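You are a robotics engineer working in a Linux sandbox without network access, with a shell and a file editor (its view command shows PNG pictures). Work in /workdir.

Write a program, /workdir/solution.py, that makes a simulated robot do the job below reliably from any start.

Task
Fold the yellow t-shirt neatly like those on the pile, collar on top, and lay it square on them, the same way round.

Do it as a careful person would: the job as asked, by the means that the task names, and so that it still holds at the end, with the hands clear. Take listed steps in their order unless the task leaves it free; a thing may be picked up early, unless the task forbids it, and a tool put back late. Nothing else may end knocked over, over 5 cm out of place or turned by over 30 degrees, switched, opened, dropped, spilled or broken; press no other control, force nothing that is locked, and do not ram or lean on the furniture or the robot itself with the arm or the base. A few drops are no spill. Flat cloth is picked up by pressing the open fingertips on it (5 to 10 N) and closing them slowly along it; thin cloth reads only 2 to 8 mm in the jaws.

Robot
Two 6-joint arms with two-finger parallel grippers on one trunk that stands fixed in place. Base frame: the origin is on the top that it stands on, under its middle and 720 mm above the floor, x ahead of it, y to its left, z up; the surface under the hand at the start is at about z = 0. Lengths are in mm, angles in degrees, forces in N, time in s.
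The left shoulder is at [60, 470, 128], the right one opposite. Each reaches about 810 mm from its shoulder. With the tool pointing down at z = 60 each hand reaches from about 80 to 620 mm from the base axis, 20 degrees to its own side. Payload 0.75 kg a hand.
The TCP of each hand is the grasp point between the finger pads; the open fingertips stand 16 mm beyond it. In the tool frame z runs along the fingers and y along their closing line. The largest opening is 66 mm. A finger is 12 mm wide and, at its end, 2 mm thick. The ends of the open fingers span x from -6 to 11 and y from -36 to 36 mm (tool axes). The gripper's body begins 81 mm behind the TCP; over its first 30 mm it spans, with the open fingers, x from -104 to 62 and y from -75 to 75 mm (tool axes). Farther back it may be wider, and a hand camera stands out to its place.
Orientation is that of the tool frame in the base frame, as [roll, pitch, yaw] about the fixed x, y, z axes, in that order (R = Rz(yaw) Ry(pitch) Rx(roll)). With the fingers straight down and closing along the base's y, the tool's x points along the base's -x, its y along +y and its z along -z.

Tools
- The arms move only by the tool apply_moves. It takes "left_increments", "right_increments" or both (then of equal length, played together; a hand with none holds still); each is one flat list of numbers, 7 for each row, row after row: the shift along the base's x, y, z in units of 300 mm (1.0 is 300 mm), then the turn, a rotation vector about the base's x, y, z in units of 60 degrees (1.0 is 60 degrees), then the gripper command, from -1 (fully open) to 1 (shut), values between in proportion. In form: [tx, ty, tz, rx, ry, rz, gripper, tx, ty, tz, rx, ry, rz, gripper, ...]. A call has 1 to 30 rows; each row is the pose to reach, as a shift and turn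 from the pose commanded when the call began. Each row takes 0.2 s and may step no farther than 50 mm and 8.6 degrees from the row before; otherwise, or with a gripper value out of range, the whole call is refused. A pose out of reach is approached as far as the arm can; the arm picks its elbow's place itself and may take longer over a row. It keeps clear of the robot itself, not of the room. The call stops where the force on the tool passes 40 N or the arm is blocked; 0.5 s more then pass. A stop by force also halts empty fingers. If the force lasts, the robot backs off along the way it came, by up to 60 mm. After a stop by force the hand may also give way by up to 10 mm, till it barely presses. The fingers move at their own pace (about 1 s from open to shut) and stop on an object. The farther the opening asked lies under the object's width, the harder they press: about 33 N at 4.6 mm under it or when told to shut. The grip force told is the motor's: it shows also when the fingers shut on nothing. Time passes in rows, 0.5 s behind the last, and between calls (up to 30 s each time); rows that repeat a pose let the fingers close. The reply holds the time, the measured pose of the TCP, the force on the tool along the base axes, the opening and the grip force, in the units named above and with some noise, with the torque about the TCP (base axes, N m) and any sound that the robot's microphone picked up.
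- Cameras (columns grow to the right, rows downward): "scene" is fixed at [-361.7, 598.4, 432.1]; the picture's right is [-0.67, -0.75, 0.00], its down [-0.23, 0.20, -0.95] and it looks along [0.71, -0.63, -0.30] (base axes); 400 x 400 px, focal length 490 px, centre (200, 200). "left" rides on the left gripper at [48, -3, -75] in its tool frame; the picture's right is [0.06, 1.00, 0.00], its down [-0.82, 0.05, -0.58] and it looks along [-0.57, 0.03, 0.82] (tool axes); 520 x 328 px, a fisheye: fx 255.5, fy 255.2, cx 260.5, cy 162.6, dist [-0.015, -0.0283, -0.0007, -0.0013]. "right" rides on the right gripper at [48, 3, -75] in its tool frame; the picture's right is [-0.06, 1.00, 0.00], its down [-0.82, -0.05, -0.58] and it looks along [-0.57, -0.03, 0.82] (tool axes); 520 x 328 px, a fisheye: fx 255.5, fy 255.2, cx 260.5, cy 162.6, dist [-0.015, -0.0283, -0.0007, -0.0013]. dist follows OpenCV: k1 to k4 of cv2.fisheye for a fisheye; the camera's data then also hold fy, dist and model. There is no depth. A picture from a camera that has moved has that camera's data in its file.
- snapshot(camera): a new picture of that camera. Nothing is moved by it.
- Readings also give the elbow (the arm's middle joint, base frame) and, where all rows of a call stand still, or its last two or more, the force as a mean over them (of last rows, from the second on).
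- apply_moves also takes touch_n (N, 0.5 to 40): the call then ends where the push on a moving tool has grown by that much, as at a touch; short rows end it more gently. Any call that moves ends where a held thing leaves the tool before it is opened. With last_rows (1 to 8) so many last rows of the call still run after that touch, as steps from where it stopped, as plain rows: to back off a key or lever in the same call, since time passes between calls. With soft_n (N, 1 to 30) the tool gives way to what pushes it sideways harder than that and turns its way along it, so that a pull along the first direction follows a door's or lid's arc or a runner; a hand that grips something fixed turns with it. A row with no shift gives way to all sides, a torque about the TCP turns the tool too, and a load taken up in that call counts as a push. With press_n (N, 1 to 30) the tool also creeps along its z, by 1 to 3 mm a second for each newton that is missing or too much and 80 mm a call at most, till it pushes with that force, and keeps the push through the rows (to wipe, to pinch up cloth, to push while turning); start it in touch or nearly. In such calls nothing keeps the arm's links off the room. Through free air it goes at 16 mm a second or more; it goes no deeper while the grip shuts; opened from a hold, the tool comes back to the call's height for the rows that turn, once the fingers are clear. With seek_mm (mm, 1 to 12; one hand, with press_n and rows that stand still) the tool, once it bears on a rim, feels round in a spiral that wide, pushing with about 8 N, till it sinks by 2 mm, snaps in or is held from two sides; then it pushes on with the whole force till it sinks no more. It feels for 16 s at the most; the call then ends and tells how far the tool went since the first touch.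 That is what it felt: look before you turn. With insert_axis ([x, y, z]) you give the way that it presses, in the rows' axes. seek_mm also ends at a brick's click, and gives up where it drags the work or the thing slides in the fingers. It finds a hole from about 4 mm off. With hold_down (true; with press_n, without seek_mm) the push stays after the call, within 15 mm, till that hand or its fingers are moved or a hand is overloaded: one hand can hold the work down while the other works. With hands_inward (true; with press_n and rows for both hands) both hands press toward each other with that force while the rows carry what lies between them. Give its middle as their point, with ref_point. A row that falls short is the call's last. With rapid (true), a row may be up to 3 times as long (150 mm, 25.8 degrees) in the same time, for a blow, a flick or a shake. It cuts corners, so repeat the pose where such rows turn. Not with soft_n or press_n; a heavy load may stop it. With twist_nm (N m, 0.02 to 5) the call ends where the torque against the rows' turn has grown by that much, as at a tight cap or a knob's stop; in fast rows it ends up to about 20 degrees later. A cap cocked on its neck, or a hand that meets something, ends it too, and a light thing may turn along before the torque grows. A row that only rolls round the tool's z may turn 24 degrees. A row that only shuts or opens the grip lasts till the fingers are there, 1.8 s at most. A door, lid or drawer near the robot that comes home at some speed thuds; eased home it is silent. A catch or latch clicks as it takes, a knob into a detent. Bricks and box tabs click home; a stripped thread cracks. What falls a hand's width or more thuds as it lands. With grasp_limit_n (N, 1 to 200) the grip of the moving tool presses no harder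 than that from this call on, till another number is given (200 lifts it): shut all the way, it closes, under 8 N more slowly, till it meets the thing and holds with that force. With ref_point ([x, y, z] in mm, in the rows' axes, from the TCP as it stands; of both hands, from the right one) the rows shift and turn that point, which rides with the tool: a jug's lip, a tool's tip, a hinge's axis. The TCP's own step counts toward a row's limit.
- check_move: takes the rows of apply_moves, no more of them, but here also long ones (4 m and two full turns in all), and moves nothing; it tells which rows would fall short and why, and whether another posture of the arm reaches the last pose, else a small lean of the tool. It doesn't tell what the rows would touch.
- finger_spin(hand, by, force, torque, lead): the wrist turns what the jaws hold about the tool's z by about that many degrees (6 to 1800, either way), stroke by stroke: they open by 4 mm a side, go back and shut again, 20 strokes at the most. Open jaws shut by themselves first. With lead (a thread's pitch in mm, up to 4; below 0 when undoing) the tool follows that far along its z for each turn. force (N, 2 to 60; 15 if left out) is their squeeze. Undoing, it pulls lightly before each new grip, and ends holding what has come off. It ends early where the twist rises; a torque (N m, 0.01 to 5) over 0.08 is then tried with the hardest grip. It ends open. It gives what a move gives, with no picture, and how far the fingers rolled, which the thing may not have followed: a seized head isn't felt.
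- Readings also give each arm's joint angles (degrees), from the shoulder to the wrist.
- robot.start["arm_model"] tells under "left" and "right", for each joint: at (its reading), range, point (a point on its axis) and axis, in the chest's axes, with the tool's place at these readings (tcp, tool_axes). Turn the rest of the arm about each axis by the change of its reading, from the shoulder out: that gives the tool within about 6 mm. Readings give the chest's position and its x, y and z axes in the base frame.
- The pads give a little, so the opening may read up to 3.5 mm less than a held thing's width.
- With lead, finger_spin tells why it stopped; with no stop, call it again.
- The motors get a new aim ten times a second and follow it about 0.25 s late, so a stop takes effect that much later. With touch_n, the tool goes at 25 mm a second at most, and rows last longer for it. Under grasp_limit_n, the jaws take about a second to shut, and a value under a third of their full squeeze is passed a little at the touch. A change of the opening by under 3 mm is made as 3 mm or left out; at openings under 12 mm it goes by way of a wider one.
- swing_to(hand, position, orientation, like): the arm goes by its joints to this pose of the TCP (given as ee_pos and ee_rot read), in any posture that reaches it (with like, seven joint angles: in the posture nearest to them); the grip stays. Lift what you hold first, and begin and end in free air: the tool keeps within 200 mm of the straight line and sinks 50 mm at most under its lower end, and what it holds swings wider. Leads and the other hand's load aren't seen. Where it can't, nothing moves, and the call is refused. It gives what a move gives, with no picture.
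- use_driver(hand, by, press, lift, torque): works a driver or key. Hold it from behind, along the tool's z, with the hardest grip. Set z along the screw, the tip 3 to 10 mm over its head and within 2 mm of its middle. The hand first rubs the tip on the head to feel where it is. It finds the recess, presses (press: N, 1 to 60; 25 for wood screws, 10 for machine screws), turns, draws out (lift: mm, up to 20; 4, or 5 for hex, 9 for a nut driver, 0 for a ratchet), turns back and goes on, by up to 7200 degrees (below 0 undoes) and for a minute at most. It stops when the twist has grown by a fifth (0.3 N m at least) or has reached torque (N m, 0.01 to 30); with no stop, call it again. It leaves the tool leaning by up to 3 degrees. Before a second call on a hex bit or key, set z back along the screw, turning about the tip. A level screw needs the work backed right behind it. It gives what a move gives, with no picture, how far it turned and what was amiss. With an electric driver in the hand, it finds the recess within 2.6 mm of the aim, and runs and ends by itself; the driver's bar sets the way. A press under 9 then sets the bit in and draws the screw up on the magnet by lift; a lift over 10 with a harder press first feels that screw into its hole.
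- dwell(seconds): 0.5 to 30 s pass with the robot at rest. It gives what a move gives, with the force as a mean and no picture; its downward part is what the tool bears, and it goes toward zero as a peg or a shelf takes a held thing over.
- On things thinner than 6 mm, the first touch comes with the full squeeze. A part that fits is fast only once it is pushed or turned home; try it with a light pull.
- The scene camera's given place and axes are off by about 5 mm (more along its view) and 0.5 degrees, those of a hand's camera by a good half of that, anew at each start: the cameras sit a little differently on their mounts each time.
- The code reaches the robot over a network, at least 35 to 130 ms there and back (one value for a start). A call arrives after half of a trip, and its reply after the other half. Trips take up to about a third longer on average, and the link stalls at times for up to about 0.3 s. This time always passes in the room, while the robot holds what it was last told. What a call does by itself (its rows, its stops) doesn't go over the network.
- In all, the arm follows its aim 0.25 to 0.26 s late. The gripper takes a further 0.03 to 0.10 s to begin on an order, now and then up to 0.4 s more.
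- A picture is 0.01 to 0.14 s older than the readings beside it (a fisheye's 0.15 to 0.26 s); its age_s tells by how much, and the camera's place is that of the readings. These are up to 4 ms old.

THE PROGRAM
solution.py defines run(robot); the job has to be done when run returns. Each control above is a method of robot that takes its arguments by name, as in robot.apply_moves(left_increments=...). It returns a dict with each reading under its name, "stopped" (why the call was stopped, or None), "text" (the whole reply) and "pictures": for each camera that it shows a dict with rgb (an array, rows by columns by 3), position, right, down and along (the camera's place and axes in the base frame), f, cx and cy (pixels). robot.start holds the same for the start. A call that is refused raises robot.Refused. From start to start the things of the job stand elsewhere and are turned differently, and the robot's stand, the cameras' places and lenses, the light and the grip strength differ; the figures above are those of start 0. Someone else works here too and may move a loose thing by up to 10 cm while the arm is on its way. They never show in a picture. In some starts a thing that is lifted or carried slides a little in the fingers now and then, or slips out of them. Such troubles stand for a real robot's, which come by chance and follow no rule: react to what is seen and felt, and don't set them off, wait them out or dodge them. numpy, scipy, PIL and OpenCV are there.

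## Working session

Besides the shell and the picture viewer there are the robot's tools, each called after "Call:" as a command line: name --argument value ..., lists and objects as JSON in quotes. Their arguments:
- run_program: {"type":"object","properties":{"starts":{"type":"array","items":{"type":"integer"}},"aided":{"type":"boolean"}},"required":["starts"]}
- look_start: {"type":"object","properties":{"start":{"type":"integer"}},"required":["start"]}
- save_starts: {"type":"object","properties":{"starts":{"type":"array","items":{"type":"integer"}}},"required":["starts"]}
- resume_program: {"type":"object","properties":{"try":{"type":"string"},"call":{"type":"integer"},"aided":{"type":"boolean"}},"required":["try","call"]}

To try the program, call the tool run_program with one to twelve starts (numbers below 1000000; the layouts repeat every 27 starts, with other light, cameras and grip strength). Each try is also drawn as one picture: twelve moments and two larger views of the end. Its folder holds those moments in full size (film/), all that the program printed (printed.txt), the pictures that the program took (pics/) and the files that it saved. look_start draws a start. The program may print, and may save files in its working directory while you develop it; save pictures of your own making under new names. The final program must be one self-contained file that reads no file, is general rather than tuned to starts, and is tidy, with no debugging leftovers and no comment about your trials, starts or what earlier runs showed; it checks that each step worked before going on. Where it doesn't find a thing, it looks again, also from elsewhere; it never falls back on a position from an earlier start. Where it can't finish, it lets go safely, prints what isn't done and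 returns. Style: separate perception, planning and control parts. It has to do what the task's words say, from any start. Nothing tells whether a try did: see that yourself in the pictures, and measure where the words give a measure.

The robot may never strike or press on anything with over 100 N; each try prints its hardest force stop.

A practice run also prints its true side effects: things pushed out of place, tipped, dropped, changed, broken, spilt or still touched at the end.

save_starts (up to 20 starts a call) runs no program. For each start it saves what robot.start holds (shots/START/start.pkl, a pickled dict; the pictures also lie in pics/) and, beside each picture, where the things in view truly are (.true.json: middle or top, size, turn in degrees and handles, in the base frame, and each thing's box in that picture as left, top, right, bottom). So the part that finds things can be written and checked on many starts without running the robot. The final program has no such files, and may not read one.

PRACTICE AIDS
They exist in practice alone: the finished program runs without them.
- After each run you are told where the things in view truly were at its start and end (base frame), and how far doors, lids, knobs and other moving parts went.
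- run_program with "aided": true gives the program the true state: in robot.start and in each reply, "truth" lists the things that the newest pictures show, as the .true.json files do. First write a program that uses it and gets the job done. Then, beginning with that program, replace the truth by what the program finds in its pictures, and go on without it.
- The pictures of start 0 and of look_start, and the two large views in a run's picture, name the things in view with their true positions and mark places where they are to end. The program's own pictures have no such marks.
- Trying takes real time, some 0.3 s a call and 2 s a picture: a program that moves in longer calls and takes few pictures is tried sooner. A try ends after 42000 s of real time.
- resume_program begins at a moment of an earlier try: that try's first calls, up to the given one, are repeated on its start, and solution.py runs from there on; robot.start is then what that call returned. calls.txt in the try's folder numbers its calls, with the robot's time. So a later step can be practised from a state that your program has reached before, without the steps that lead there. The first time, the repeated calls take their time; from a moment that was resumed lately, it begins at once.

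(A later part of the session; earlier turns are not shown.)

```bash
cd /workdir && cat src/a_geometry.py src/b_perception.py | head -560
```

```text
"""Fold the yellow t-shirt like those on the pile and lay it square on them.

The shirt is drawn out of its heap, spread face down, folded at both sides and
in half, and carried to the pile. After every step the hands let go and their
cameras look at the result. Lengths are in mm and angles in degrees.
"""
import functools
import itertools
from collections import namedtuple

import cv2
import numpy as np
from scipy import ndimage
from scipy.optimize import least_squares
from scipy.spatial.transform import Rotation


class Setback(Exception):
    """A step did not work."""


class Unreachable(Setback):
    """A step cannot be done from where things lie; nothing has moved."""


# ---------------------------------------------------------------------------
# Geometry and kinematics
# ---------------------------------------------------------------------------

HANDS = ("left", "right")
SIDE = {"left": 1, "right": -1}
SHOULDER = {hand: np.array([60.0, 470.0 * SIDE[hand], 128.0]) for hand in HANDS}
UPPER_ARM = np.array([59.5, 0.0, 300.0])
FOREARM = 300.0
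WRIST_TO_TIP = 215.7
TCP_TO_TIP = 16.0
FULL_OPENING = 66.0
JOINT_LOW = np.array([-170.0, -100.0, 28.0, -160.0, 12.0, -172.0])
JOINT_HIGH = np.array([170.0, 68.0, 172.0, 160.0, 123.0, 172.0])
UP = np.array([0.0, 0.0, 1.0])

Links = namedtuple("Links", "elbow wrist tip tool roll_axis pitch_axis")


def unit(angle):
    angle = np.radians(angle)
    return np.stack([np.cos(angle), np.sin(angle)], -1)


def heading(vector):
    vector = np.asarray(vector)
    return np.degrees(np.arctan2(vector[..., 1], vector[..., 0]))


def length(vector):
    return np.linalg.norm(vector, axis=-1)


def wrap(angle):
    return (angle + 180.0) % 360.0 - 180.0


def at_height(xy, z):
    xy = np.asarray(xy, float)
    return np.concatenate([xy, np.broadcast_to(z, xy.shape[:-1])[..., None]], -1)


def rotation(vector):
    vector = np.asarray(vector, float)
    matrices = Rotation.from_rotvec(vector.reshape(-1, 3), degrees=True).as_matrix()
    return matrices.reshape(vector.shape + (3,))


def rotation_between(start, end):
    turn = end @ np.swapaxes(start, -1, -2)
    vectors = Rotation.from_matrix(turn.reshape(-1, 3, 3)).as_rotvec(degrees=True)
    return vectors.reshape(turn.shape[:-1])


def rot_y(angle):
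    return rotation(np.multiply.outer(angle, [0.0, 1.0, 0.0]))


def rot_z(angle):
    return rotation(np.multiply.outer(angle, UP))


def tool_axes(yaw, lean):
    """Fingers down and closing across `yaw`, then tipped along the 2-vector `lean`."""
    return rotation(np.cross(at_height(lean, 0.0), UP)) @ rot_z(yaw) @ rot_y(180.0)


def outward(hand, points):
    """Heading from the hand's shoulder to the points."""
    return heading(np.asarray(points)[..., :2] - SHOULDER[hand][:2])


def resample(corners, spacing):
    """Evenly spaced points along a closed polygon."""
    ring = np.vstack([corners, corners[:1]])
    way = np.r_[0.0, np.cumsum(length(np.diff(ring, axis=0)))]
    steps = np.arange(0.0, way[-1], spacing)
    return np.stack([np.interp(steps, way, column) for column in ring.T], -1)


def forward(hand, joints):
    q = np.moveaxis(np.asarray(joints, float), -1, 0)
    upper = rot_z(q[0]) @ rot_y(q[1])
    fore = upper @ rot_y(q[2])
    rolled = fore @ rot_z(q[3])
    tool = rolled @ rot_y(q[4]) @ rot_z(q[5])
    elbow = SHOULDER[hand] + upper @ UPPER_ARM
    wrist = elbow + FOREARM * fore[..., 2]
    tip = wrist + WRIST_TO_TIP * tool[..., 2]
    return Links(elbow, wrist, tip, tool, fore[..., 2], rolled[..., 1])


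def inverse(hand, tip, tool):
    """Elbow-up joint angles for a fingertip pose; out of reach, the arm comes out straight."""
    wrist = tip - WRIST_TO_TIP * tool[..., 2] - SHOULDER[hand]
    upper = length(UPPER_ARM)
    cosine = (length(wrist) ** 2 - upper ** 2 - FOREARM ** 2) / (2 * upper * FOREARM)
    bend = np.arccos(np.clip(cosine, -1.0, 1.0))
    crank = np.arctan2(UPPER_ARM[0], UPPER_ARM[2])
    shoulder = np.degrees(np.arctan2(length(wrist[..., :2]), wrist[..., 2]) - crank
                          - np.arctan2(FOREARM * np.sin(bend), upper + FOREARM * np.cos(bend)))
    waist, elbow = heading(wrist), np.degrees(bend + crank)
    rest = np.swapaxes(rot_z(waist) @ rot_y(shoulder + elbow), -1, -2) @ tool
    pitch = np.degrees(np.arccos(np.clip(rest[..., 2, 2], -1.0, 1.0)))
    spin = np.degrees(np.arctan2(rest[..., 2, 1], -rest[..., 2, 0]))
    return np.stack([waist, shoulder, elbow, heading(rest[..., 2]), pitch, spin], -1)


def joint_margin(joints):
    return np.minimum(joints - JOINT_LOW, JOINT_HIGH - joints).min(-1)


class Arm:
    """Relates an arm's joint readings to where its fingertips and camera truly are."""

    # Joint offsets, shift of the base, turn and shift of the camera on its mount.
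    SPREAD = np.array([1, 1, 1, 3, 3, 3, 3, 3, 3, 0.3, 0.3, 0.3, 3, 3, 3], float)
    WRIST_DROOP = 0.5

    def __init__(self, hand):
        self.hand = hand
        self.errors = np.zeros(len(self.SPREAD))

    def droop(self, joints):
        links = forward(self.hand, joints)
        torque = np.cross(UP, links.tool[..., 2]) * self.WRIST_DROOP
        droop = np.zeros(np.shape(joints))
        droop[..., 3] = (torque * links.roll_axis).sum(-1)
        droop[..., 4] = (torque * links.pitch_axis).sum(-1)
        return droop

    def links(self, joints, errors=None):
        errors = self.errors if errors is None else errors
        links = forward(self.hand, joints + errors[..., :6] + self.droop(joints))
        return links._replace(tip=links.tip + errors[..., 6:9])

    def joints(self, tip, tool):
        joints = inverse(self.hand, tip - self.errors[6:9], tool)
        return joints - self.errors[:6] - self.droop(joints)


# ---------------------------------------------------------------------------
# Perception: pictures, calibration and the top view
# ---------------------------------------------------------------------------

CELL = 2.5
FINGERFUL, SWEEP = 480.0, 20.0
LEAST_SIDE_ROOM = 600.0
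GRID_ORIGIN = np.array([-220.0, -640.0])
GRID = GRID_ORIGIN + CELL * np.moveaxis(np.indices((420, 512)), 0, -1)


def to_cells(xy):
    return (np.asarray(xy) - GRID_ORIGIN) / CELL


def lookup(image, cells):
    cells = np.asarray(cells, float)
    values = ndimage.map_coordinates(image, cells.reshape(-1, 2).T, order=1, mode="nearest")
    return values.reshape(cells.shape[:-1])


def signed_distance(mask):
    """Distance in cells from the mask's border, negative inside."""
    return np.where(mask, 0.5 - ndimage.distance_transform_edt(mask),
                    ndimage.distance_transform_edt(~mask) - 0.5)


def largest_patch(mask):
    labels, count = ndimage.label(ndimage.binary_opening(mask))
    if not count:
        return np.zeros_like(mask)
    return ndimage.binary_fill_holes(labels == np.bincount(labels.ravel())[1:].argmax() + 1)


def border(mask):
    contours, _ = cv2.findContours(mask.astype(np.uint8), cv2.RETR_EXTERNAL, cv2.CHAIN_APPROX_NONE)
    return GRID_ORIGIN + CELL * max(contours, key=len)[:, 0, ::-1]


def blur(image, sigma):
    return cv2.GaussianBlur(image.astype(np.float32), (0, 0), sigma)


def detail(image, valid, fine, coarse):
    """Band-pass filter that ignores what lies outside `valid`."""
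    def smooth(sigma):
        return blur(image * valid, sigma) / (blur(valid, sigma) + 1e-4)
    return (smooth(fine) - smooth(coarse)) * valid


class View:
    """A picture of a hand's camera, sorted by colour, with the camera's pose."""

    # Turn and shift of the camera that the arm's model does not explain.
    SPREAD = np.array([0.3, 0.3, 0.3, 2.5, 2.5, 2.5])

    def __init__(self, arm, picture, joints):
        self.arm, self.picture, self.joints = arm, picture, joints
        read = forward(arm.hand, joints)
        self.mount_place = (np.asarray(picture["position"]) - read.tip) @ read.tool
        self.mount_axes = np.array([picture[k] for k in ("right", "down", "along")]) @ read.tool
        self.play = np.zeros(len(self.SPREAD))
        self.sort_colours(np.asarray(picture["rgb"]))

    def sort_colours(self, rgb):
        logs = np.log(blur(rgb, 0.7) + 6.0)
        chroma = logs[..., [0, 2]] - logs[..., [1]]
        dark = logs.max(-1) < np.log(70.0)
        fingers = dark & (logs.max(-1) > np.log(30.0))
        if fingers.any():
            chroma -= np.median(chroma[fingers], 0)
        red, blue = chroma[..., 0], chroma[..., 1]
        grey = ndimage.binary_opening((length(chroma) < 0.11) | (dark & (blue > -0.4)), iterations=2)
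        self.open = ~ndimage.binary_dilation(grey, iterations=3)
        self.yellow = (blue < -0.45) & (red > -0.05) & (red < -blue)
        self.table = ndimage.binary_erosion((red < -0.09) & (blue > -0.35) & ~dark, iterations=2)
        self.coloured = (red > 0.27) & ~self.yellow & (blue > -0.45)
        self.brightness = np.log(rgb[..., :2].mean(-1) + 6.0)

    def pose(self, change=None):
        """The camera's place and axes, for any changes to the arm's errors and the play."""
        values = np.r_[self.arm.errors, self.play] + (0.0 if change is None else change)
        links = self.arm.links(self.joints, values[..., :15])
        offset = links.tool @ (self.mount_place + values[..., 12:15])[..., None]
        turn = rotation(values[..., 15:18]) @ links.tool @ rotation(values[..., 9:12])
        return links.tip + offset[..., 0] + values[..., 18:], self.mount_axes @ np.swapaxes(turn, -1, -2)

    def doubt(self):
        """How far the play may be from nothing; wider for a view that has proved to be far off."""
        return self.SPREAD * max(1.0, (length(self.play / self.SPREAD) / 2.5) ** 2)

    def rays(self, points):
        place, axes = self.pose()
        return (points - place) @ axes.T

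    def ground(self, rays):
        """Where rays meet the table, and how that depends on the pose's parameters."""
        step = 0.01
        place, axes = self.pose(np.vstack([np.zeros(21), step * np.eye(21)]))
        way = rays @ axes
        spots = place[:, None, :2] - way[..., :2] * place[:, None, 2:] / way[..., 2:]
        return spots[0], np.moveaxis(spots[1:] - spots[0], 0, -1) / step

    def sample(self, points, *images):
        """The images' values where a grid of points shows; zero outside the picture."""
        lens, rays = self.picture, self.rays(points)
        radius = length(rays[..., :2]) + 1e-9
        angle = np.arctan2(radius, rays[..., 2])
        bent = angle * np.polyval(np.r_[np.asarray(lens["dist"])[::-1], 1.0], angle ** 2)
        scale = np.where(angle < 1.1, bent, 100.0) / radius
        columns = (lens["cx"] + lens["f"] * scale * rays[..., 0]).astype(np.float32)
        rows = (lens["cy"] + lens["fy"] * scale * rays[..., 1]).astype(np.float32)
        return [cv2.remap(image.astype(np.float32), columns, rows, cv2.INTER_LINEAR) for image in images]

    def weight(self, points):
        """How well the points are seen: most from near by and from straight above."""
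        way = self.pose()[0] - points
        return (way[..., 2] / length(way)) ** 4 * (400.0 / length(way)) ** 2

    def texture(self):
        """The table's mottling seen from above, and where it is seen."""
        image, table = self.sample(at_height(GRID, 0.0), blur(self.brightness, 0.7), self.table)
        valid = (table > 0.99).astype(np.float32)
        grain = detail(image, valid, 1.0, 5.0)
        if valid.any():
            grain /= 1.5 * np.median(np.abs(grain[valid > 0])) + 1e-9
        energy = blur(np.minimum(grain ** 2, 100.0), 3.5)
        return (grain / np.sqrt(1.0 + energy ** 2 / 4)).astype(np.float32), valid


def match_textures(first, second, search, half=18, spacing=26):
    """Table points of the first texture, and where the second one shows them."""
    size = 2 * half + 1
    usable = (cv2.blur(first[1], (size, size)) > 0.9) & (cv2.blur(second[1], (size, size)) > 0.6)
    padded = np.pad(second[0], search + half)
    pairs = []
    for row, column in np.argwhere(usable[half:-half:spacing, half:-half:spacing]) * spacing + half:
        patch = first[0][row - half:row + half + 1, column - half:column + half + 1]
        window = padded[row:row + size + 2 * search, column:column + size + 2 * search]
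        scores = cv2.matchTemplate(window, patch, cv2.TM_CCOEFF_NORMED)
        _, best, _, (j, i) = cv2.minMaxLoc(scores)
        if best > 0.5 and 0 < min(i, j) and max(i, j) < 2 * search:
            before, after = scores[[i - 1, i], [j, j - 1]], scores[[i + 1, i], [j, j + 1]]
            peak = [i, j] + 0.5 * (before - after) / (before + after - 2 * best - 1e-6)
            pairs.append([[row, column], peak + [row - search, column - search]])
    pairs = np.array(pairs, np.float32).reshape(-1, 2, 2)
    if len(pairs) < 5:
        return None
    _, agree = cv2.estimateAffine2D(pairs[:, 0].copy(), pairs[:, 1].copy(), ransacReprojThreshold=2.5)
    if agree is None or agree.sum() < 5:
        return None
    return at_height(GRID_ORIGIN + CELL * pairs[agree[:, 0] > 0].transpose(1, 0, 2), 0.0)


def robust_rows(misfit, slope, scale):
    """Weighted rows of a least-squares problem in which points that fit badly count little."""
    weight = 0.5 / np.sqrt(1.0 + (length(misfit) / scale) ** 2)
    return (misfit * weight[:, None]).ravel(), (slope * weight[:, None, None]).reshape(misfit.size, -1)


def calibrate(arms, views):
    """Find the arms' errors from how the table's mottling lines up between the views."""
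    owners = [(arms[hand], "errors") for hand in HANDS] + [(view, "play") for view in views]
    ends = np.cumsum([len(owner.SPREAD) for owner, _ in owners])
    slots = np.split(np.arange(ends[-1]), ends[:-1])
    columns = [np.r_[slots[HANDS.index(view.arm.hand)], slot] for view, slot in zip(views, slots[2:])]
    for search in (36, 12, 4):
        textures = [view.texture() for view in views]
        ties = []
        for i, j in itertools.combinations(range(len(views)), 2):
            points = match_textures(textures[i], textures[j], search)
            if points is not None:
                ties.append((i, views[i].rays(points[0]), j, views[j].rays(points[1])))
        for scale in (30.0, 8.0, 2.0):
            values = np.concatenate([getattr(*owner) for owner in owners])
            doubt = np.concatenate([Arm.SPREAD] * 2 + [view.doubt() for view in views])
            normal, gradient = np.diag(doubt ** -2.0), values / doubt ** 2
            for i, rays_i, j, rays_j in ties:
                (spots_i, slope_i), (spots_j, slope_j) = views[i].ground(rays_i), views[j].ground(rays_j)
                slope = np.zeros(spots_i.shape + values.shape)
                slope[..., columns[i]] += slope_i
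                slope[..., columns[j]] -= slope_j
                misfit, slope = robust_rows(spots_i - spots_j, slope, scale)
                normal += slope.T @ slope
                gradient += slope.T @ misfit
            values -= np.linalg.solve(normal, gradient)
            for owner, slot in zip(owners, slots):
                setattr(*owner, values[slot])
    if len(ties) < len(views):
        raise Setback("the cameras' views of the table do not line up")


def table_texture(views):
    """The table's mottling from all views, as a reference for later ones."""
    grains, valids = zip(*(view.texture() for view in views))
    weights = np.array([valid * view.weight(at_height(GRID, 0.0)) for valid, view in zip(valids, views)])
    grain = (weights * grains).sum(0) / (weights.sum(0) + 1e-6)
    return grain.astype(np.float32), (weights.sum(0) > 0.02).astype(np.float32)


def register(view, reference):
    """Refine a view's pose against the table's mottling."""
    points = match_textures(view.texture(), reference, 12, spacing=13)
    if points is None:
        return
    rays = view.rays(points[0])
    for scale in (8.0, 2.0, 2.0):
        spots, slope = view.ground(rays)
        misfit, slope = robust_rows(spots - points[1, :, :2], slope[..., 15:], scale)
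        view.play = view.play - np.linalg.solve(slope.T @ slope + np.diag(view.doubt() ** -2.0),
                                                slope.T @ misfit + view.play / view.doubt() ** 2)


def vote(views, colour, points):
    """The share of the views that show a colour at a grid of points, and their total weight."""
    votes, total = 0.0, 0.0
    for view in views:
        shown, visible = view.sample(points, getattr(view, colour), view.open)
        weight = view.weight(points) * (visible > 0.99)
        votes, total = votes + weight * shown, total + weight
    return votes / (total + 1e-9), total


class Outline:
    """The yellow shirt seen from above, taken to lie at a given height."""

    def __init__(self, views, height):
        self.views, self.height = views, height
        share, weight = vote(views, "yellow", at_height(GRID, height))
        seen = weight > 0.04
        nearest_seen = ndimage.distance_transform_edt(~seen, return_distances=False, return_indices=True)
        self.mask = largest_patch(blur((share > 0.65)[tuple(nearest_seen)], 1.0) > 0.5)
        if (self.mask & seen).sum() * CELL ** 2 < 5000:
            raise Setback("the yellow shirt is not in view")
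        self.field = CELL * signed_distance(self.mask)
        self.points = resample(border(self.mask), 4.0)
        self.centre = GRID[self.mask].mean(0)
        self.area = self.mask.sum() * CELL ** 2
        self.poorly_seen = (lookup(weight, to_cells(self.points)) < 0.4).mean()

    def distance(self, xy):
        return lookup(self.field, to_cells(xy))

    def corners(self, reach=45.0):
        """The outline's corners, sharpest first, as (point, inward heading, opening angle)."""
        steps = int(reach / 4.0)
        before = np.roll(self.points, steps, 0) - self.points
        after = np.roll(self.points, -steps, 0) - self.points
        angle = np.abs(wrap(heading(before) - heading(after)))
        inward = heading(before / length(before)[:, None] + after / length(after)[:, None])
        angle[self.distance(self.points + 8.0 * unit(inward)) > 0] = 180.0
        sharpest = angle <= ndimage.minimum_filter1d(angle, steps + 1, mode="wrap")
        found = sorted(np.flatnonzero(sharpest & (angle < 140)), key=lambda i: angle[i])
        return [Corner(self.points[i], inward[i], angle[i]) for i in found]

    def long_box(self, near_heading):
        """The rectangle round the outline that runs along its long axis."""
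        axis = heading(np.linalg.eigh(np.cov(GRID[self.mask].T))[1][:, 1])
        return Box.along(self.points, near_heading + wrap(2 * (axis - near_heading)) / 2)

    def spot(self, point, inward):
        return pinch_spot(lambda xy: self.distance(xy) < 0, point, inward)

    def grip(self, corner):
        """A pinch that closes across the tip of a corner."""
        return Grip(self.spot(corner.point, corner.inward), corner.inward, corner.inward + 90.0)

    def edge_grip(self, corner, closing, over, thickness=0.0):
        """A pinch near a corner that sweeps the cloth's edge along `closing` against the inner finger."""
        return Grip(self.spot(corner.point, corner.inward), corner.inward, closing, SWEEP, over, thickness)

    def outermost(self, toward, among=slice(None)):
        """The corner that stands out farthest along a heading, among some of the outline's points."""
        points = self.points[among]
        return Corner(points[np.argmax(points @ unit(toward))], toward + 180.0)

    def shift_in(self, view, fingers, grip):
        """How far from its place in this outline a view from just above shows the spot to pinch."""
        def is_cloth(xy):
            return view.sample(at_height(xy, self.height), view.yellow & ~fingers)[0] > 0.5

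        shift = pinch_spot(is_cloth, grip.point, grip.inward) - self.spot(grip.point, grip.inward)
        if length(shift) > 25.0:
            raise Setback("the shirt is no longer where it was seen")
        return shift


Corner = namedtuple("Corner", "point inward angle", defaults=(90.0,))

# A pinch at `point`: the fingers close along `closing` while the hand moves that way by `sweep`.
# `over` is the heading along which the cloth is then turned over, if it is.
Grip = namedtuple("Grip", "point inward closing sweep over thickness", defaults=(0.0, 0.0, 0.0))


def pinch_spot(is_cloth, point, inward, radius=60.0, step=1.25):
    """The middle of the fingerful of cloth near `point` that stands out farthest against `inward`."""
    steps = np.arange(-radius, radius + step, step)
    patch = np.stack(np.meshgrid(steps, steps, indexing="ij"), -1)
    cloth = patch[ndimage.binary_opening(is_cloth(point + patch), iterations=2)]
    count = int(FINGERFUL / step ** 2)
    if len(cloth) < 2 * count:
        raise Setback("the shirt is not where it was expected")
    depth = cloth @ unit(inward) + (cloth @ unit(inward + 90.0)) ** 2 / 150.0
    return point + cloth[np.argsort(depth)[:count]].mean(0)


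class Box(namedtuple("Box", "centre heading width length")):
    """A rectangle on the table; its length runs along `heading`."""

    @classmethod
    def around(cls, points, near_heading):
        angle = cv2.minAreaRect(points.astype(np.float32))[2]
        return cls.along(points, near_heading + (angle - near_heading + 45.0) % 90.0 - 45.0)

    @classmethod
    def along(cls, points, angle):
        axes = unit(np.array([angle - 90.0, angle]))
        low, high = (points @ axes.T).min(0), (points @ axes.T).max(0)
        return cls((low + high) / 2 @ axes, angle, *(high - low))

    def place(self, local):
        return self.centre + np.asarray(local) @ unit(np.array([self.heading - 90.0, self.heading]))

    def local(self, xy):
        return (xy - self.centre) @ unit(np.array([self.heading - 90.0, self.heading])).T

    def distance(self, xy):
        beyond = np.abs(self.local(xy)) - [self.width / 2, self.length / 2]
        return length(np.maximum(beyond, 0.0)) + np.minimum(beyond.max(-1), 0.0)


def neckline_strength(views, colour, top, toward, height):
    """How clearly the dark seam of a front neckline shows below the collar's top at `top`."""
    frame = Box(top, toward, 0.0, 0.0)
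    patch = at_height(frame.place(np.moveaxis(np.mgrid[-90:91:2.0, -120:21:2.0], 0, -1)), height)
    grain, total = 0.0, 1e-6
    for view in views:
        image, valid = view.sample(patch, view.brightness, getattr(view, colour) & view.open)
        valid = ndimage.binary_erosion(valid > 0.99, iterations=2)
        weight = valid * view.weight(patch) ** 2
        grain, total = grain + weight * detail(image, valid, 1.0, 4.0), total + weight
    across = np.arange(-44.0, 45.0, 2.0)
    curve = np.stack([across + 90.0, 58.0 + 42.0 * np.abs(across / 58.0) ** 2.6], -1)
    shifts = np.moveaxis(np.mgrid[-10:11:2.0, -12:13:2.0], 0, -1).reshape(-1, 1, 2)
    darkness = -lookup(grain / total, (curve + shifts) / 2.0)
    return np.percentile(darkness, 35, axis=1).max()


def collar_box(views, colour, points, height):
    """The rectangle round a folded shirt, headed to the end where its neckline shows."""
    boxes = [Box.around(points, angle) for angle in (0.0, 90.0, 180.0, -90.0)]
    strengths = [neckline_strength(views, colour, box.place([0.0, box.length / 2]), box.heading, height)
                 for box in boxes]
    return boxes[int(np.argmax(strengths))], max(strengths)


def pile_border(views, top):
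    share, weight = vote(views, "coloured", at_height(GRID, top - 10.0))
    patch = largest_patch((share > 0.6) & (weight > 0.05))
    if patch.sum() * CELL ** 2 < 15000:
        raise Setback("the pile is not in view")
    return resample(border(patch), 4.0)


def find_pile(views):
    """The top shirt of the pile as a Box headed to its collar, and the pile's height."""
    share, weight = vote(views, "coloured", at_height(GRID, 30.0))
    patch = largest_patch((share > 0.5) & (weight > 0.05))
    if patch.sum() * CELL ** 2 < 15000:
        raise Setback("the pile is not in view")
    around = ndimage.find_objects(ndimage.binary_dilation(patch, iterations=20).astype(int))[0]

    def disagreement(height):
        share, weight = vote(views, "coloured", at_height(GRID[around], height))
        return (share * (1 - share) * (weight > 0.05)).sum()

    height = min(np.arange(10.0, 100.0, 3.0), key=disagreement)
    return collar_box(views, "coloured", pile_border(views, height + 10.0), height + 10.0)[0], height + 10.0


def find_walls(views):
    """The table's far and side edges, as outward normals and their distances from the origin."""
    count = sum(view.sample(at_height(GRID, 0.0), view.table)[0] > 0.9 for view in views)
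    hull = cv2.convexHull(border(largest_patch(count >= 2)).astype(np.float32))[:, 0]
    normals = unit(np.arange(-90.0, 91.0, 2.0))
    return normals, np.maximum((hull @ normals.T).max(0), LEAST_SIDE_ROOM * np.abs(normals[:, 1]))
```

```bash
cd /workdir && cat src/c_shape.py src/d_planning.py
```

```text
# ---------------------------------------------------------------------------
# Perception: the shirt's shape
# ---------------------------------------------------------------------------

# The pattern of a flat t-shirt about its middle: across to the right, and along to the collar.
HEM = np.array([157.0, -212.0])
ARMPIT = np.array([157.0, 40.0])
CUFF = np.array([197.0, 22.0])
SLEEVE = np.array([240.0, 106.0])
SHOULDER_SEAM = np.array([150.0, 166.0])
COLLAR = np.array([50.0, 209.0])
NECK = np.array([20.0, 200.0])
HEM_INWARD, SLEEVE_INWARD = 135.0, 195.0
PATTERN_CELL, PATTERN_SPAN = 2.0, 600.0


class Pattern:
    """A flat piece of cloth, given by the corners of its right half."""

    def __init__(self, *half):
        corners = np.vstack([half, np.array(half[::-1]) * [-1, 1]])
        size = int(2 * PATTERN_SPAN / PATTERN_CELL)
        cells = ((corners[:, ::-1] + PATTERN_SPAN) / PATTERN_CELL).round().astype(np.int32)
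        self.field = PATTERN_CELL * signed_distance(cv2.fillPoly(np.zeros((size, size), np.uint8), [cells], 1) > 0)
        self.points = resample(corners, 14.0)

    def distance(self, points):
        return lookup(self.field, (points + PATTERN_SPAN) / PATTERN_CELL)


SHIRT = Pattern(HEM, ARMPIT, CUFF, SLEEVE, SHOULDER_SEAM, COLLAR, NECK)
BODY = Pattern(HEM, SHOULDER_SEAM, COLLAR, NECK)


def beyond_fold(points, angle, offset):
    """How far points lie beyond a fold line, and the line's normal."""
    normal = unit(angle)
    return (points * normal).sum(-1, keepdims=True) - np.asarray(offset)[..., None], normal


def folded(points, folds):
    for angle, offset in folds:
        beyond, normal = beyond_fold(points, angle, offset)
        points = points - 2 * np.maximum(beyond, 0.0) * normal
    return points


class Shape:
    """The shirt lying on the table, folded along lines given as (normal's angle, offset).

    The sleeves may be tucked in.
    """

    def __init__(self, centre, toward, folds=()):
        self.frame = Box(np.asarray(centre, float), toward, 0.0, 0.0)
        self.folds = [tuple(fold) for fold in folds]

    def place(self, points):
        return self.frame.place(folded(np.asarray(points, float), self.folds))

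    def folded_along(self, fold):
        return Shape(self.frame.centre, self.frame.heading, self.folds + [fold])

    def corner(self, point, inward, side):
        """A corner of the pattern's right half, or for side -1 its mirror image, on the table."""
        tip, inside = self.place(np.array([point, point + 5.0 * unit(inward)]) * [side, 1])
        return Corner(tip, heading(inside - tip))

    def distance(self, xy, pattern):
        """The signed distance of table points from the folded pattern."""
        points = self.frame.local(xy)[None]
        cut = np.full(points.shape[:-1], -np.inf)
        for angle, offset in reversed(self.folds):
            beyond, normal = beyond_fold(points, angle, offset)
            cut = np.concatenate([np.maximum(cut, beyond[..., 0])] * 2)
            points = np.concatenate([points, points - 2 * beyond * normal])
        return np.maximum(cut, pattern.distance(points)).min(0)

    def errors(self, outline):
        """How far the outline is from this shape, and this shape's edges are outside the outline."""
        points = outline.points[::3]
        return np.r_[np.maximum(self.distance(points, SHIRT), 0.0) + np.minimum(self.distance(points, BODY), 0.0),
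                     np.maximum(outline.distance(self.place(BODY.points)), 0.0)]

    def misfit(self, outline):
        return np.sqrt(np.mean(self.errors(outline) ** 2))

    def fitted(self, outline):
        def shape(values):
            return Shape(values[:2], values[2], values[3:].reshape(-1, 2))
        start = np.r_[self.frame.centre, self.frame.heading, np.ravel(self.folds)]
        return shape(least_squares(lambda values: shape(values).errors(outline), start, x_scale="jac",
                                   loss="soft_l1", f_scale=3.0, max_nfev=25).x)


def find_hem(outline):
    """How well the outline fits a hem that lies spread out with the sides next to it, and the shirt's shape."""
    edges = BODY.points[(BODY.points[:, 1] < -60.0) & (length(np.abs(BODY.points) - np.abs(HEM)) > 40.0)]

    def errors(pose):
        return outline.distance(Shape(pose[:2], pose[2]).place(edges))

    found = [(np.inf, None)]
    for corner, side in itertools.product(outline.corners(), (1, -1)):
        toward = corner.inward - 45.0 * side
        centre = Shape(corner.point, toward).place(-HEM * [side, 1])
        if outline.distance(Shape(centre, toward).place([0.0, -100.0])) < -60.0:
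            pose = least_squares(errors, np.r_[centre, toward], loss="soft_l1", f_scale=3.0).x
            shape = Shape(pose[:2], pose[2])
            stray = np.maximum(shape.distance(outline.points, SHIRT) - 25.0, 0.0)
            found.append((np.sqrt(np.mean(errors(pose) ** 2) + np.mean(stray ** 2)), shape))
    return min(found, key=lambda entry: entry[0])

# ---------------------------------------------------------------------------
# Planning: free space and the hands' paths
# ---------------------------------------------------------------------------

# Balls that cover a hand: place from the fingertips in tool axes, and radius.
HAND_BALLS = np.array([
    [0, -36, -4, 8], [0, 36, -4, 8], [0, -42, -55, 18], [0, 42, -55, 18],
    [0, -52, -112, 26], [0, 0, -112, 28], [0, 52, -112, 26], [45, 0, -100, 22],
    [-76, 0, -130, 32], [-35, 0, -140, 32], [0, 0, -165, 36], [0, 0, -215, 36]], float)
BALL_RADII = np.r_[HAND_BALLS[:, 3], [30.0] * 4]
FINGER_BALLS = 4
POST_FOOT_RADIUS, POST_RADIUS, POST_SLOPE = 55.0, 22.0, 0.3
# The post's foot and the arms' bases as upright drums: x, y, radius and height.
DRUMS = [(0.0, 0.0, POST_FOOT_RADIUS, 45.0), (0.0, 0.0, 42.0, 100.0),
         *((*SHOULDER[hand][:2], 65.0, 160.0) for hand in HANDS)]
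ELBOW_RADIUS, HAND_GAP = 55.0, 35.0
HOVER = 45.0

# A waypoint: the turn counts from the pinch, the pace is in mm a row, and a rest ends a leg.
# `flipped` tells how far the pinched cloth is turned over; `lean` tips the tool.
Way = namedtuple("Way", "point height turn pace rest flipped lean", defaults=(0.0, 40.0, False, 0.0, (0.0, 0.0)))
Stance = namedtuple("Stance", "cost closing yaw tilt")
Path = namedtuple("Path", "tips tools")
Carry = namedtuple("Carry", "grips paths paces rests")


def balls(links):
    hand = links.tip[..., None, :] + HAND_BALLS[:, :3] @ np.swapaxes(links.tool, -1, -2)
    share = np.array([0.15, 0.3, 0.45, 0.6])[:, None]
    forearm = links.wrist[..., None, :] * (1 - share) + links.elbow[..., None, :] * share
    return np.concatenate([hand, forearm], -2)


def gap_between(first, second):
    """The free distance between two arms' hands and forearms."""
    distances = length(balls(first)[..., :, None, :] - balls(second)[..., None, :, :])
    return (distances - BALL_RADII[:, None] - BALL_RADII).min((-1, -2))


def swept(grip):
    return grip.point + grip.sweep * unit(grip.closing)


def view_pose(hand, tip, lean, spin):
    toward = outward(hand, tip)
    return np.array(tip, float), tool_axes(toward + SIDE[hand] * spin, lean * unit(toward))


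class Room:
    """What the hands keep clear of: the table, the walls, the robot's post and the pile."""

    def __init__(self):
        self.walls = unit(np.array([-90.0, 90.0])), np.full(2, LEAST_SIDE_ROOM)
        self.pile, self.pile_top = None, 0.0

    def wall_distance(self, xy):
        normals, distances = self.walls
        return (distances - xy @ normals.T).min(-1)

    def surface(self, xy, margin=0.0):
        if self.pile is None:
            return np.zeros(np.shape(xy)[:-1])
        return self.pile_top * (self.pile.distance(xy) < margin)

    def clearance(self, links):
        """The least free distance round an arm; only the fingers may touch down."""
        centres = balls(links)
        xy, z = centres[..., :2], centres[..., 2]
        post = length(xy + np.maximum(z - 80.0, 0.0)[..., None] * [POST_SLOPE, 0.0]) - POST_RADIUS
        drums = [np.maximum(length(xy - [x, y]) - radius, z - height) for x, y, radius, height in DRUMS]
        free = np.min([self.wall_distance(xy), post, *drums], 0) - BALL_RADII - 10.0
        above = z - self.surface(xy, BALL_RADII) - BALL_RADII
        elbow = self.wall_distance(links.elbow[..., :2]) - ELBOW_RADIUS
        return np.min([free.min(-1), above[..., FINGER_BALLS:].min(-1), elbow], 0)


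class Planner:
    """Chooses how the hands stand to pinch the cloth and how they lean as they carry it."""

    LEANS = np.arange(-25.0, 101.0, 5.0)

    def __init__(self, arms, room):
        self.arms, self.room = arms, room

    def links(self, hand, tips, tools):
        return self.arms[hand].links(self.arms[hand].joints(tips, tools))

    def feasible(self, hand, tips, tools):
        joints = self.arms[hand].joints(tips, tools)
        return (joint_margin(joints) > 0) & (self.room.clearance(self.arms[hand].links(joints)) > 0)

    def stances(self, hand, grip, floor):
        """The stances in which the hand can pinch, best first."""
        skew, flip, tilt = (grid.ravel() for grid in np.meshgrid(
            np.arange(-90.0, 90.0, 10.0), [0.0, 180.0], np.arange(-42.0, 43.0, 7.0)))
        yaw = grip.closing - 90.0 + skew + flip
        tools = tool_axes(yaw, tilt[:, None] * unit(yaw))
        usable = np.all([self.feasible(hand, at_height(grip.point, floor + z), tools) for z in (0.0, HOVER)], 0)
        cost = (np.abs(skew) + np.maximum(np.abs(skew) - 45.0, 0.0) + 0.5 * np.abs(tilt)
                + 7.0 * (1.0 - unit(yaw - grip.inward)[:, 0]))
        order = np.flatnonzero(usable)[np.argsort(cost[usable])]
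        return [Stance(cost[i], grip.closing + skew[i], yaw[i], tilt[i]) for i in order]

    def path(self, hand, grip, stance, samples, other_arm=None):
        """The path through the samples that leans the tool as little as the arm and the other arm allow, or None."""
        tips = samples[:, :3].copy()
        tips[0, :2] = grip.point + grip.sweep * unit(stance.closing)
        yaws = stance.yaw + samples[:, 3] + samples[:, 4] * wrap(2 * (grip.over - stance.closing))
        travelled = np.r_[0.0, np.cumsum(length(np.diff(tips, axis=0)))]
        kept = np.clip(1.0 - travelled / 300.0, 0.0, 1.0)[:, None] * stance.tilt * unit(stance.yaw) + samples[:, 5:]
        radial = unit(outward(hand, tips))
        tools = tool_axes(yaws[:, None], kept[:, None] + self.LEANS[:, None] * radial[:, None])
        cost = np.where(self.feasible(hand, tips[:, None], tools), np.abs(self.LEANS), np.inf)
        if other_arm:
            gap = gap_between(self.links(hand, tips[:, None], tools), Links(*(part[:, None] for part in other_arm)))
            cost += np.maximum(HAND_GAP + 10.0 - gap, 0.0) ** 2
        change = np.abs(self.LEANS[:, None] - self.LEANS)
        change = np.where(change <= 10.0, change ** 2, np.inf)
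        total, choices = np.where(self.LEANS == 0.0, 0.0, np.inf), []
        for row in cost[1:]:
            choices.append((total + change).argmin(1))
            total = (total + change).min(1) + row
        if not np.isfinite(total.min()):
            return None
        steps = [total.argmin()]
        for choice in reversed(choices):
            steps.append(choice[steps[-1]])
        leans = self.LEANS[steps[::-1]]
        leans = np.where(leans < 0.0, leans, ndimage.maximum_filter1d(leans, 3))
        leans = ndimage.uniform_filter1d(leans, 3)
        leans[0] = 0.0
        path = Path(tips, tool_axes(yaws, kept + leans[:, None] * radial))
        joints = self.arms[hand].joints(*path)
        return path if np.abs(np.diff(joints, axis=0)).max() < 30.0 and joint_margin(joints).min() > -3.0 else None

    def carry(self, grips, ways):
        """Plan pinching as `grips` tell and going along `ways`; the last leg is that of the opened hands."""
        floors = {hand: float(self.room.surface(grip.point)) + grip.thickness for hand, grip in grips.items()}
        marks = {hand: np.array([[*swept(grip), floors[hand], 0.0, 0.0, 0.0, 0.0]]
                                + [[*way.point, way.height, way.turn, way.flipped, *way.lean] for way in ways[hand]])
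                 for hand, grip in grips.items()}
        stretches = np.max([length(np.diff(mark, axis=0) * [1, 1, 1, 3, 200, 3, 3]) for mark in marks.values()], 0)
        counts = np.ceil(stretches / 20.0 + 1e-6).astype(int)
        stops = np.r_[0, np.cumsum(counts)]
        samples = {hand: np.stack([np.interp(np.arange(stops[-1] + 1), stops, column) for column in mark.T], -1)
                   for hand, mark in marks.items()}
        lead = next(iter(ways.values()))
        paces = np.repeat([way.pace for way in lead], counts)
        rests = [0] + [stop for stop, way in zip(stops[1:], lead) if way.rest]

        @functools.lru_cache(None)
        def alone(hand, stance):
            return self.path(hand, grips[hand], stance, samples[hand])

        def pinch_pose(hand, stance):
            return Path(at_height(grips[hand].point, floors[hand]), tool_axes(stance.yaw, stance.tilt * unit(stance.yaw)))

        stances = [[(hand, stance) for stance in self.stances(hand, grips[hand], floors[hand])[:60]] for hand in grips]
        choices = sorted(itertools.product(*stances), key=lambda choice: sum(stance.cost for _, stance in choice))
        possible = (dict(choice) for choice in choices if all(alone(*entry) for entry in choice)
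                    and self.apart({entry[0]: pinch_pose(*entry) for entry in choice}))
        for choice in itertools.islice(possible, 40):
            paths = {hand: alone(hand, stance) for hand, stance in choice.items()}
            for hand, other in itertools.permutations(grips, 2):
                if not self.apart(paths):
                    paths[hand] = self.path(hand, grips[hand], choice[hand], samples[hand],
                                            self.links(other, *paths[other])) or paths[hand]
            if self.apart(paths):
                return Carry(grips, paths, paces, rests)
        raise Unreachable("the hands cannot reach that far")

    def apart(self, paths):
        return len(paths) < 2 or gap_between(*(self.links(hand, *paths[hand]) for hand in HANDS)).min() > HAND_GAP

    def parked(self, hand):
        return self.arms[hand].joints(*view_pose(hand, (340, 380 * SIDE[hand], 280), 15, 90))

    def leg(self, starts, ends):
        """How crowded a straight joint move of both arms is, and its paths, with the hands' spins timed best."""
        share = np.linspace(0.0, 1.0, 31)[:, None]
        timings = [np.hstack([share] * 5 + [spin])
                   for spin in (share, np.minimum(2 * share, 1.0), np.maximum(2 * share - 1, 0.0))]
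        options = [[starts[hand] + timing * (ends[hand] - starts[hand]) for timing in timings] for hand in HANDS]

        def crowding(pair):
            links = [self.arms[hand].links(joints) for hand, joints in zip(HANDS, pair)]
            spare = [gap_between(*links) - HAND_GAP, *(self.room.clearance(arm) for arm in links)]
            return (np.minimum(spare, 0.0) ** 2).sum()

        best = min(itertools.product(*options), key=crowding)
        return crowding(best), best

    def route(self, starts, ends):
        """Joint paths of both arms through free air: at once, one after the other, or with one parked between."""
        detours = [[]] + [[{**starts, hand: ends[hand]}] for hand in HANDS] \
            + [[{**pose, hand: self.parked(hand)} for pose in (starts, ends)] for hand in HANDS]
        routes = []
        for stops in detours:
            legs = [self.leg(*pair) for pair in zip([starts] + stops, stops + [ends])]
            routes.append((sum(crowding for crowding, _ in legs), [paths for _, paths in legs]))
            if routes[-1][0] < 50.0:
                break
        return dict(zip(HANDS, np.concatenate(min(routes, key=lambda route: route[0])[1], 1)))


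# ---------------------------------------------------------------------------
# Planning: what to do with the cloth
# ---------------------------------------------------------------------------

REACH = 725.0
PINCH_DEPTH = 14.0
SLEEVE_GAP = 446.0
SLEEVE_HANG, HEM_HANG = 315.0, 410.0
LET_GO, RETREAT = 9.0, 75.0
PINCH_OPENING = 46.0


def choose_placement(room, width):
    """Where the flat shirt is to lie so that the hands reach all its folds with most to spare."""
    x, y, toward = (grid.ravel() for grid in np.meshgrid(
        np.arange(240.0, 480.0, 8.0), np.arange(-20.0, 240.0, 8.0), np.arange(85.0, 128.0, 2.5)))
    centres = np.stack([x, y], -1)
    axes = unit(np.stack([toward - 90.0, toward], -1))

    def place(*points):
        return centres[:, None] + np.array(points) @ axes

    def reach(hand, *points):
        return REACH - length(place(*points) - SHOULDER[hand][:2])

    near = np.array([-1, 1])
    hem, sleeve = HEM + PINCH_DEPTH * unit(HEM_INWARD), SLEEVE + PINCH_DEPTH * unit(SLEEVE_INWARD)
    hung = hem + [0.0, HEM_HANG + 20.0]
    outline = place(*SHIRT.points[::3])
    margins = [reach("right", hem, hem * near), reach("left", sleeve),
               reach("left", [width / 2 - 12.0, hem[1]]) + 15.0, reach("right", [12.0 - width / 2, 185.0]),
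               room.wall_distance(place(hem, sleeve)) - 45.0,
               room.pile.distance(outline) - 5.0, room.pile.distance(place(hem * near)) - 45.0,
               length(outline) - POST_FOOT_RADIUS - 20.0, length(place(sleeve * near)) - 125.0,
               reach("right", hung * near) - 10.0]
    best = np.hstack(margins).min(1).argmax()
    return Shape(centres[best], toward[best])


def letting_go(last, floor, comb=(0.0, 0.0)):
    """Come to rest over the end of a way, open, move on by `comb` to flatten the pinched cloth, and rise."""
    last = last._replace(height=floor + LET_GO, pace=22.0, rest=False)
    combed = last._replace(point=last.point + comb)
    return [last._replace(rest=True), combed, combed._replace(height=floor + RETREAT, pace=40.0, rest=True)]


def dragging(room, grip, escape, extra_turn):
    """Pull a corner out toward `escape`, let the shirt hang from it and trail it over the table."""
    start = np.array([260.0, -10.0])
    toward = next((angle for angle in np.arange(50.0, 90.0, 2.0)
                   if room.wall_distance(start + 470.0 * unit(angle)) > 110.0), 90.0)
    turn = wrap(toward + 180.0 - grip.inward) + extra_turn
    clear = grip.point + 80.0 * unit(escape)
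    floor = float(room.surface(grip.point))
    return [Way(grip.point + 20.0 * unit(escape), floor + 35.0), Way(clear, floor + 100.0),
            Way(0.8 * clear + 0.2 * start, 300.0, 0.4 * turn, 45.0), Way(start, 520.0, turn, 45.0, True),
            Way(start + 60.0 * unit(toward), 450.0, turn, 35.0), Way(start + 430.0 * unit(toward), 60.0, turn, 45.0),
            *letting_go(Way(start + 470.0 * unit(toward), 0.0, turn), 0.0)]


def far_pair(outline, held):
    """A corner that a hand has just let go, and a far one that hung from it.

    Hung from one hand, the other sleeve trails on the outer side; hung from two, it is the sharpest corner below.
    """
    def promise(pair):
        anchor, corner = pair
        return length(corner.point - anchor.point) + (0.6 * corner.point[0] if len(held) == 1 else -4.0 * corner.angle)

    corners = outline.corners()
    anchors = [min(corners, key=lambda corner: length(corner.point - point)) for point in held]
    pairs = [(anchor, corner) for anchor in anchors for corner in corners
             if length(corner.point - anchor.point) > (380.0 if len(held) == 1 else 300.0) and length(corner.point - held).min() > 150.0]
    return max(pairs, key=promise, default=None)


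def span(points):
    """The middle, heading and length of the line from the right hand's point to the left's."""
    across = points["left"] - points["right"]
    return points["right"] + across / 2, 90.0 + wrap(heading(across) - 90.0), length(across)


def laying(room, grips, ends, toward, hang, drag, closings=None, flipped=0.0, comb=0.0, lean=0.0, thickness=0.0):
    """Lift the cloth with both hands until it hangs free, and lay it down along `toward` to end at `ends`.

    The hands end up closing along `closings` if they are given; the left one may lean along `toward` at the end.
    """
    floor = float(max(room.surface(end, 30.0) for end in ends.values()))
    forth = unit(toward)
    first = span({hand: swept(grip) for hand, grip in grips.items()})
    last = span({hand: end - (hang + drag - 20.0) * forth for hand, end in ends.items()})
    ways = {}
    for hand, grip in grips.items():
        end, turn = ends[hand], last[1] - first[1]
        if closings:
            turn += wrap(2 * (closings[hand] - grip.closing - turn)) / 2
        way = [Way(swept(grip), float(room.surface(grip.point)) + 40.0, pace=30.0, flipped=0.2 * flipped)]
        for share, lift in [(0.15, 0.55), (0.35, 0.9), (0.57, 1.0), (0.8, 1.0), (1.0, 1.0)]:
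            middle, across, gap = (a + share * (b - a) for a, b in zip(first, last))
            way.append(Way(middle + SIDE[hand] * gap / 2 * unit(across), lift * (floor + hang + 25.0), share * turn,
                           45.0, share == 1.0, 0.5 * flipped))
        low = Way(end - (drag + 25.0) * forth, floor + thickness + 40.0, turn, flipped=flipped,
                  lean=lean * forth * (hand == "left"))
        ways[hand] = [*way, Way(way[-1].point + 40.0 * forth, floor + hang - 25.0, turn, 30.0, flipped=0.5 * flipped),
                      low, *letting_go(low._replace(point=end), floor + thickness, comb * forth)]
    return ways


def folding(grip, frame, fold, thickness, comb, flipped=1.0):
    """A low arc that rolls the cloth over until its folded edge lies on the fold line."""
    beyond, normal = beyond_fold(frame.local(grip.point), *fold)
    forth = frame.place(-normal) - frame.centre
    start, end = swept(grip), grip.point + (2 * beyond + 10.0 - 0.9 * comb) * forth
    top = min(30.0 + thickness + 0.28 * length(end - start), 90.0)
    arc = [(0.06, 0.55, 0.2), (0.25, 0.9, 0.45), (0.5, 1.0, 0.7), (0.75, 0.85, 0.9), (0.93, 0.6, 1.0)]
    return [*(Way(start + share * (end - start), rise * top, pace=32.0, flipped=flipped * over)
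              for share, rise, over in arc),
            *letting_go(Way(end, 0.0, flipped=flipped), thickness, comb * forth)]
```

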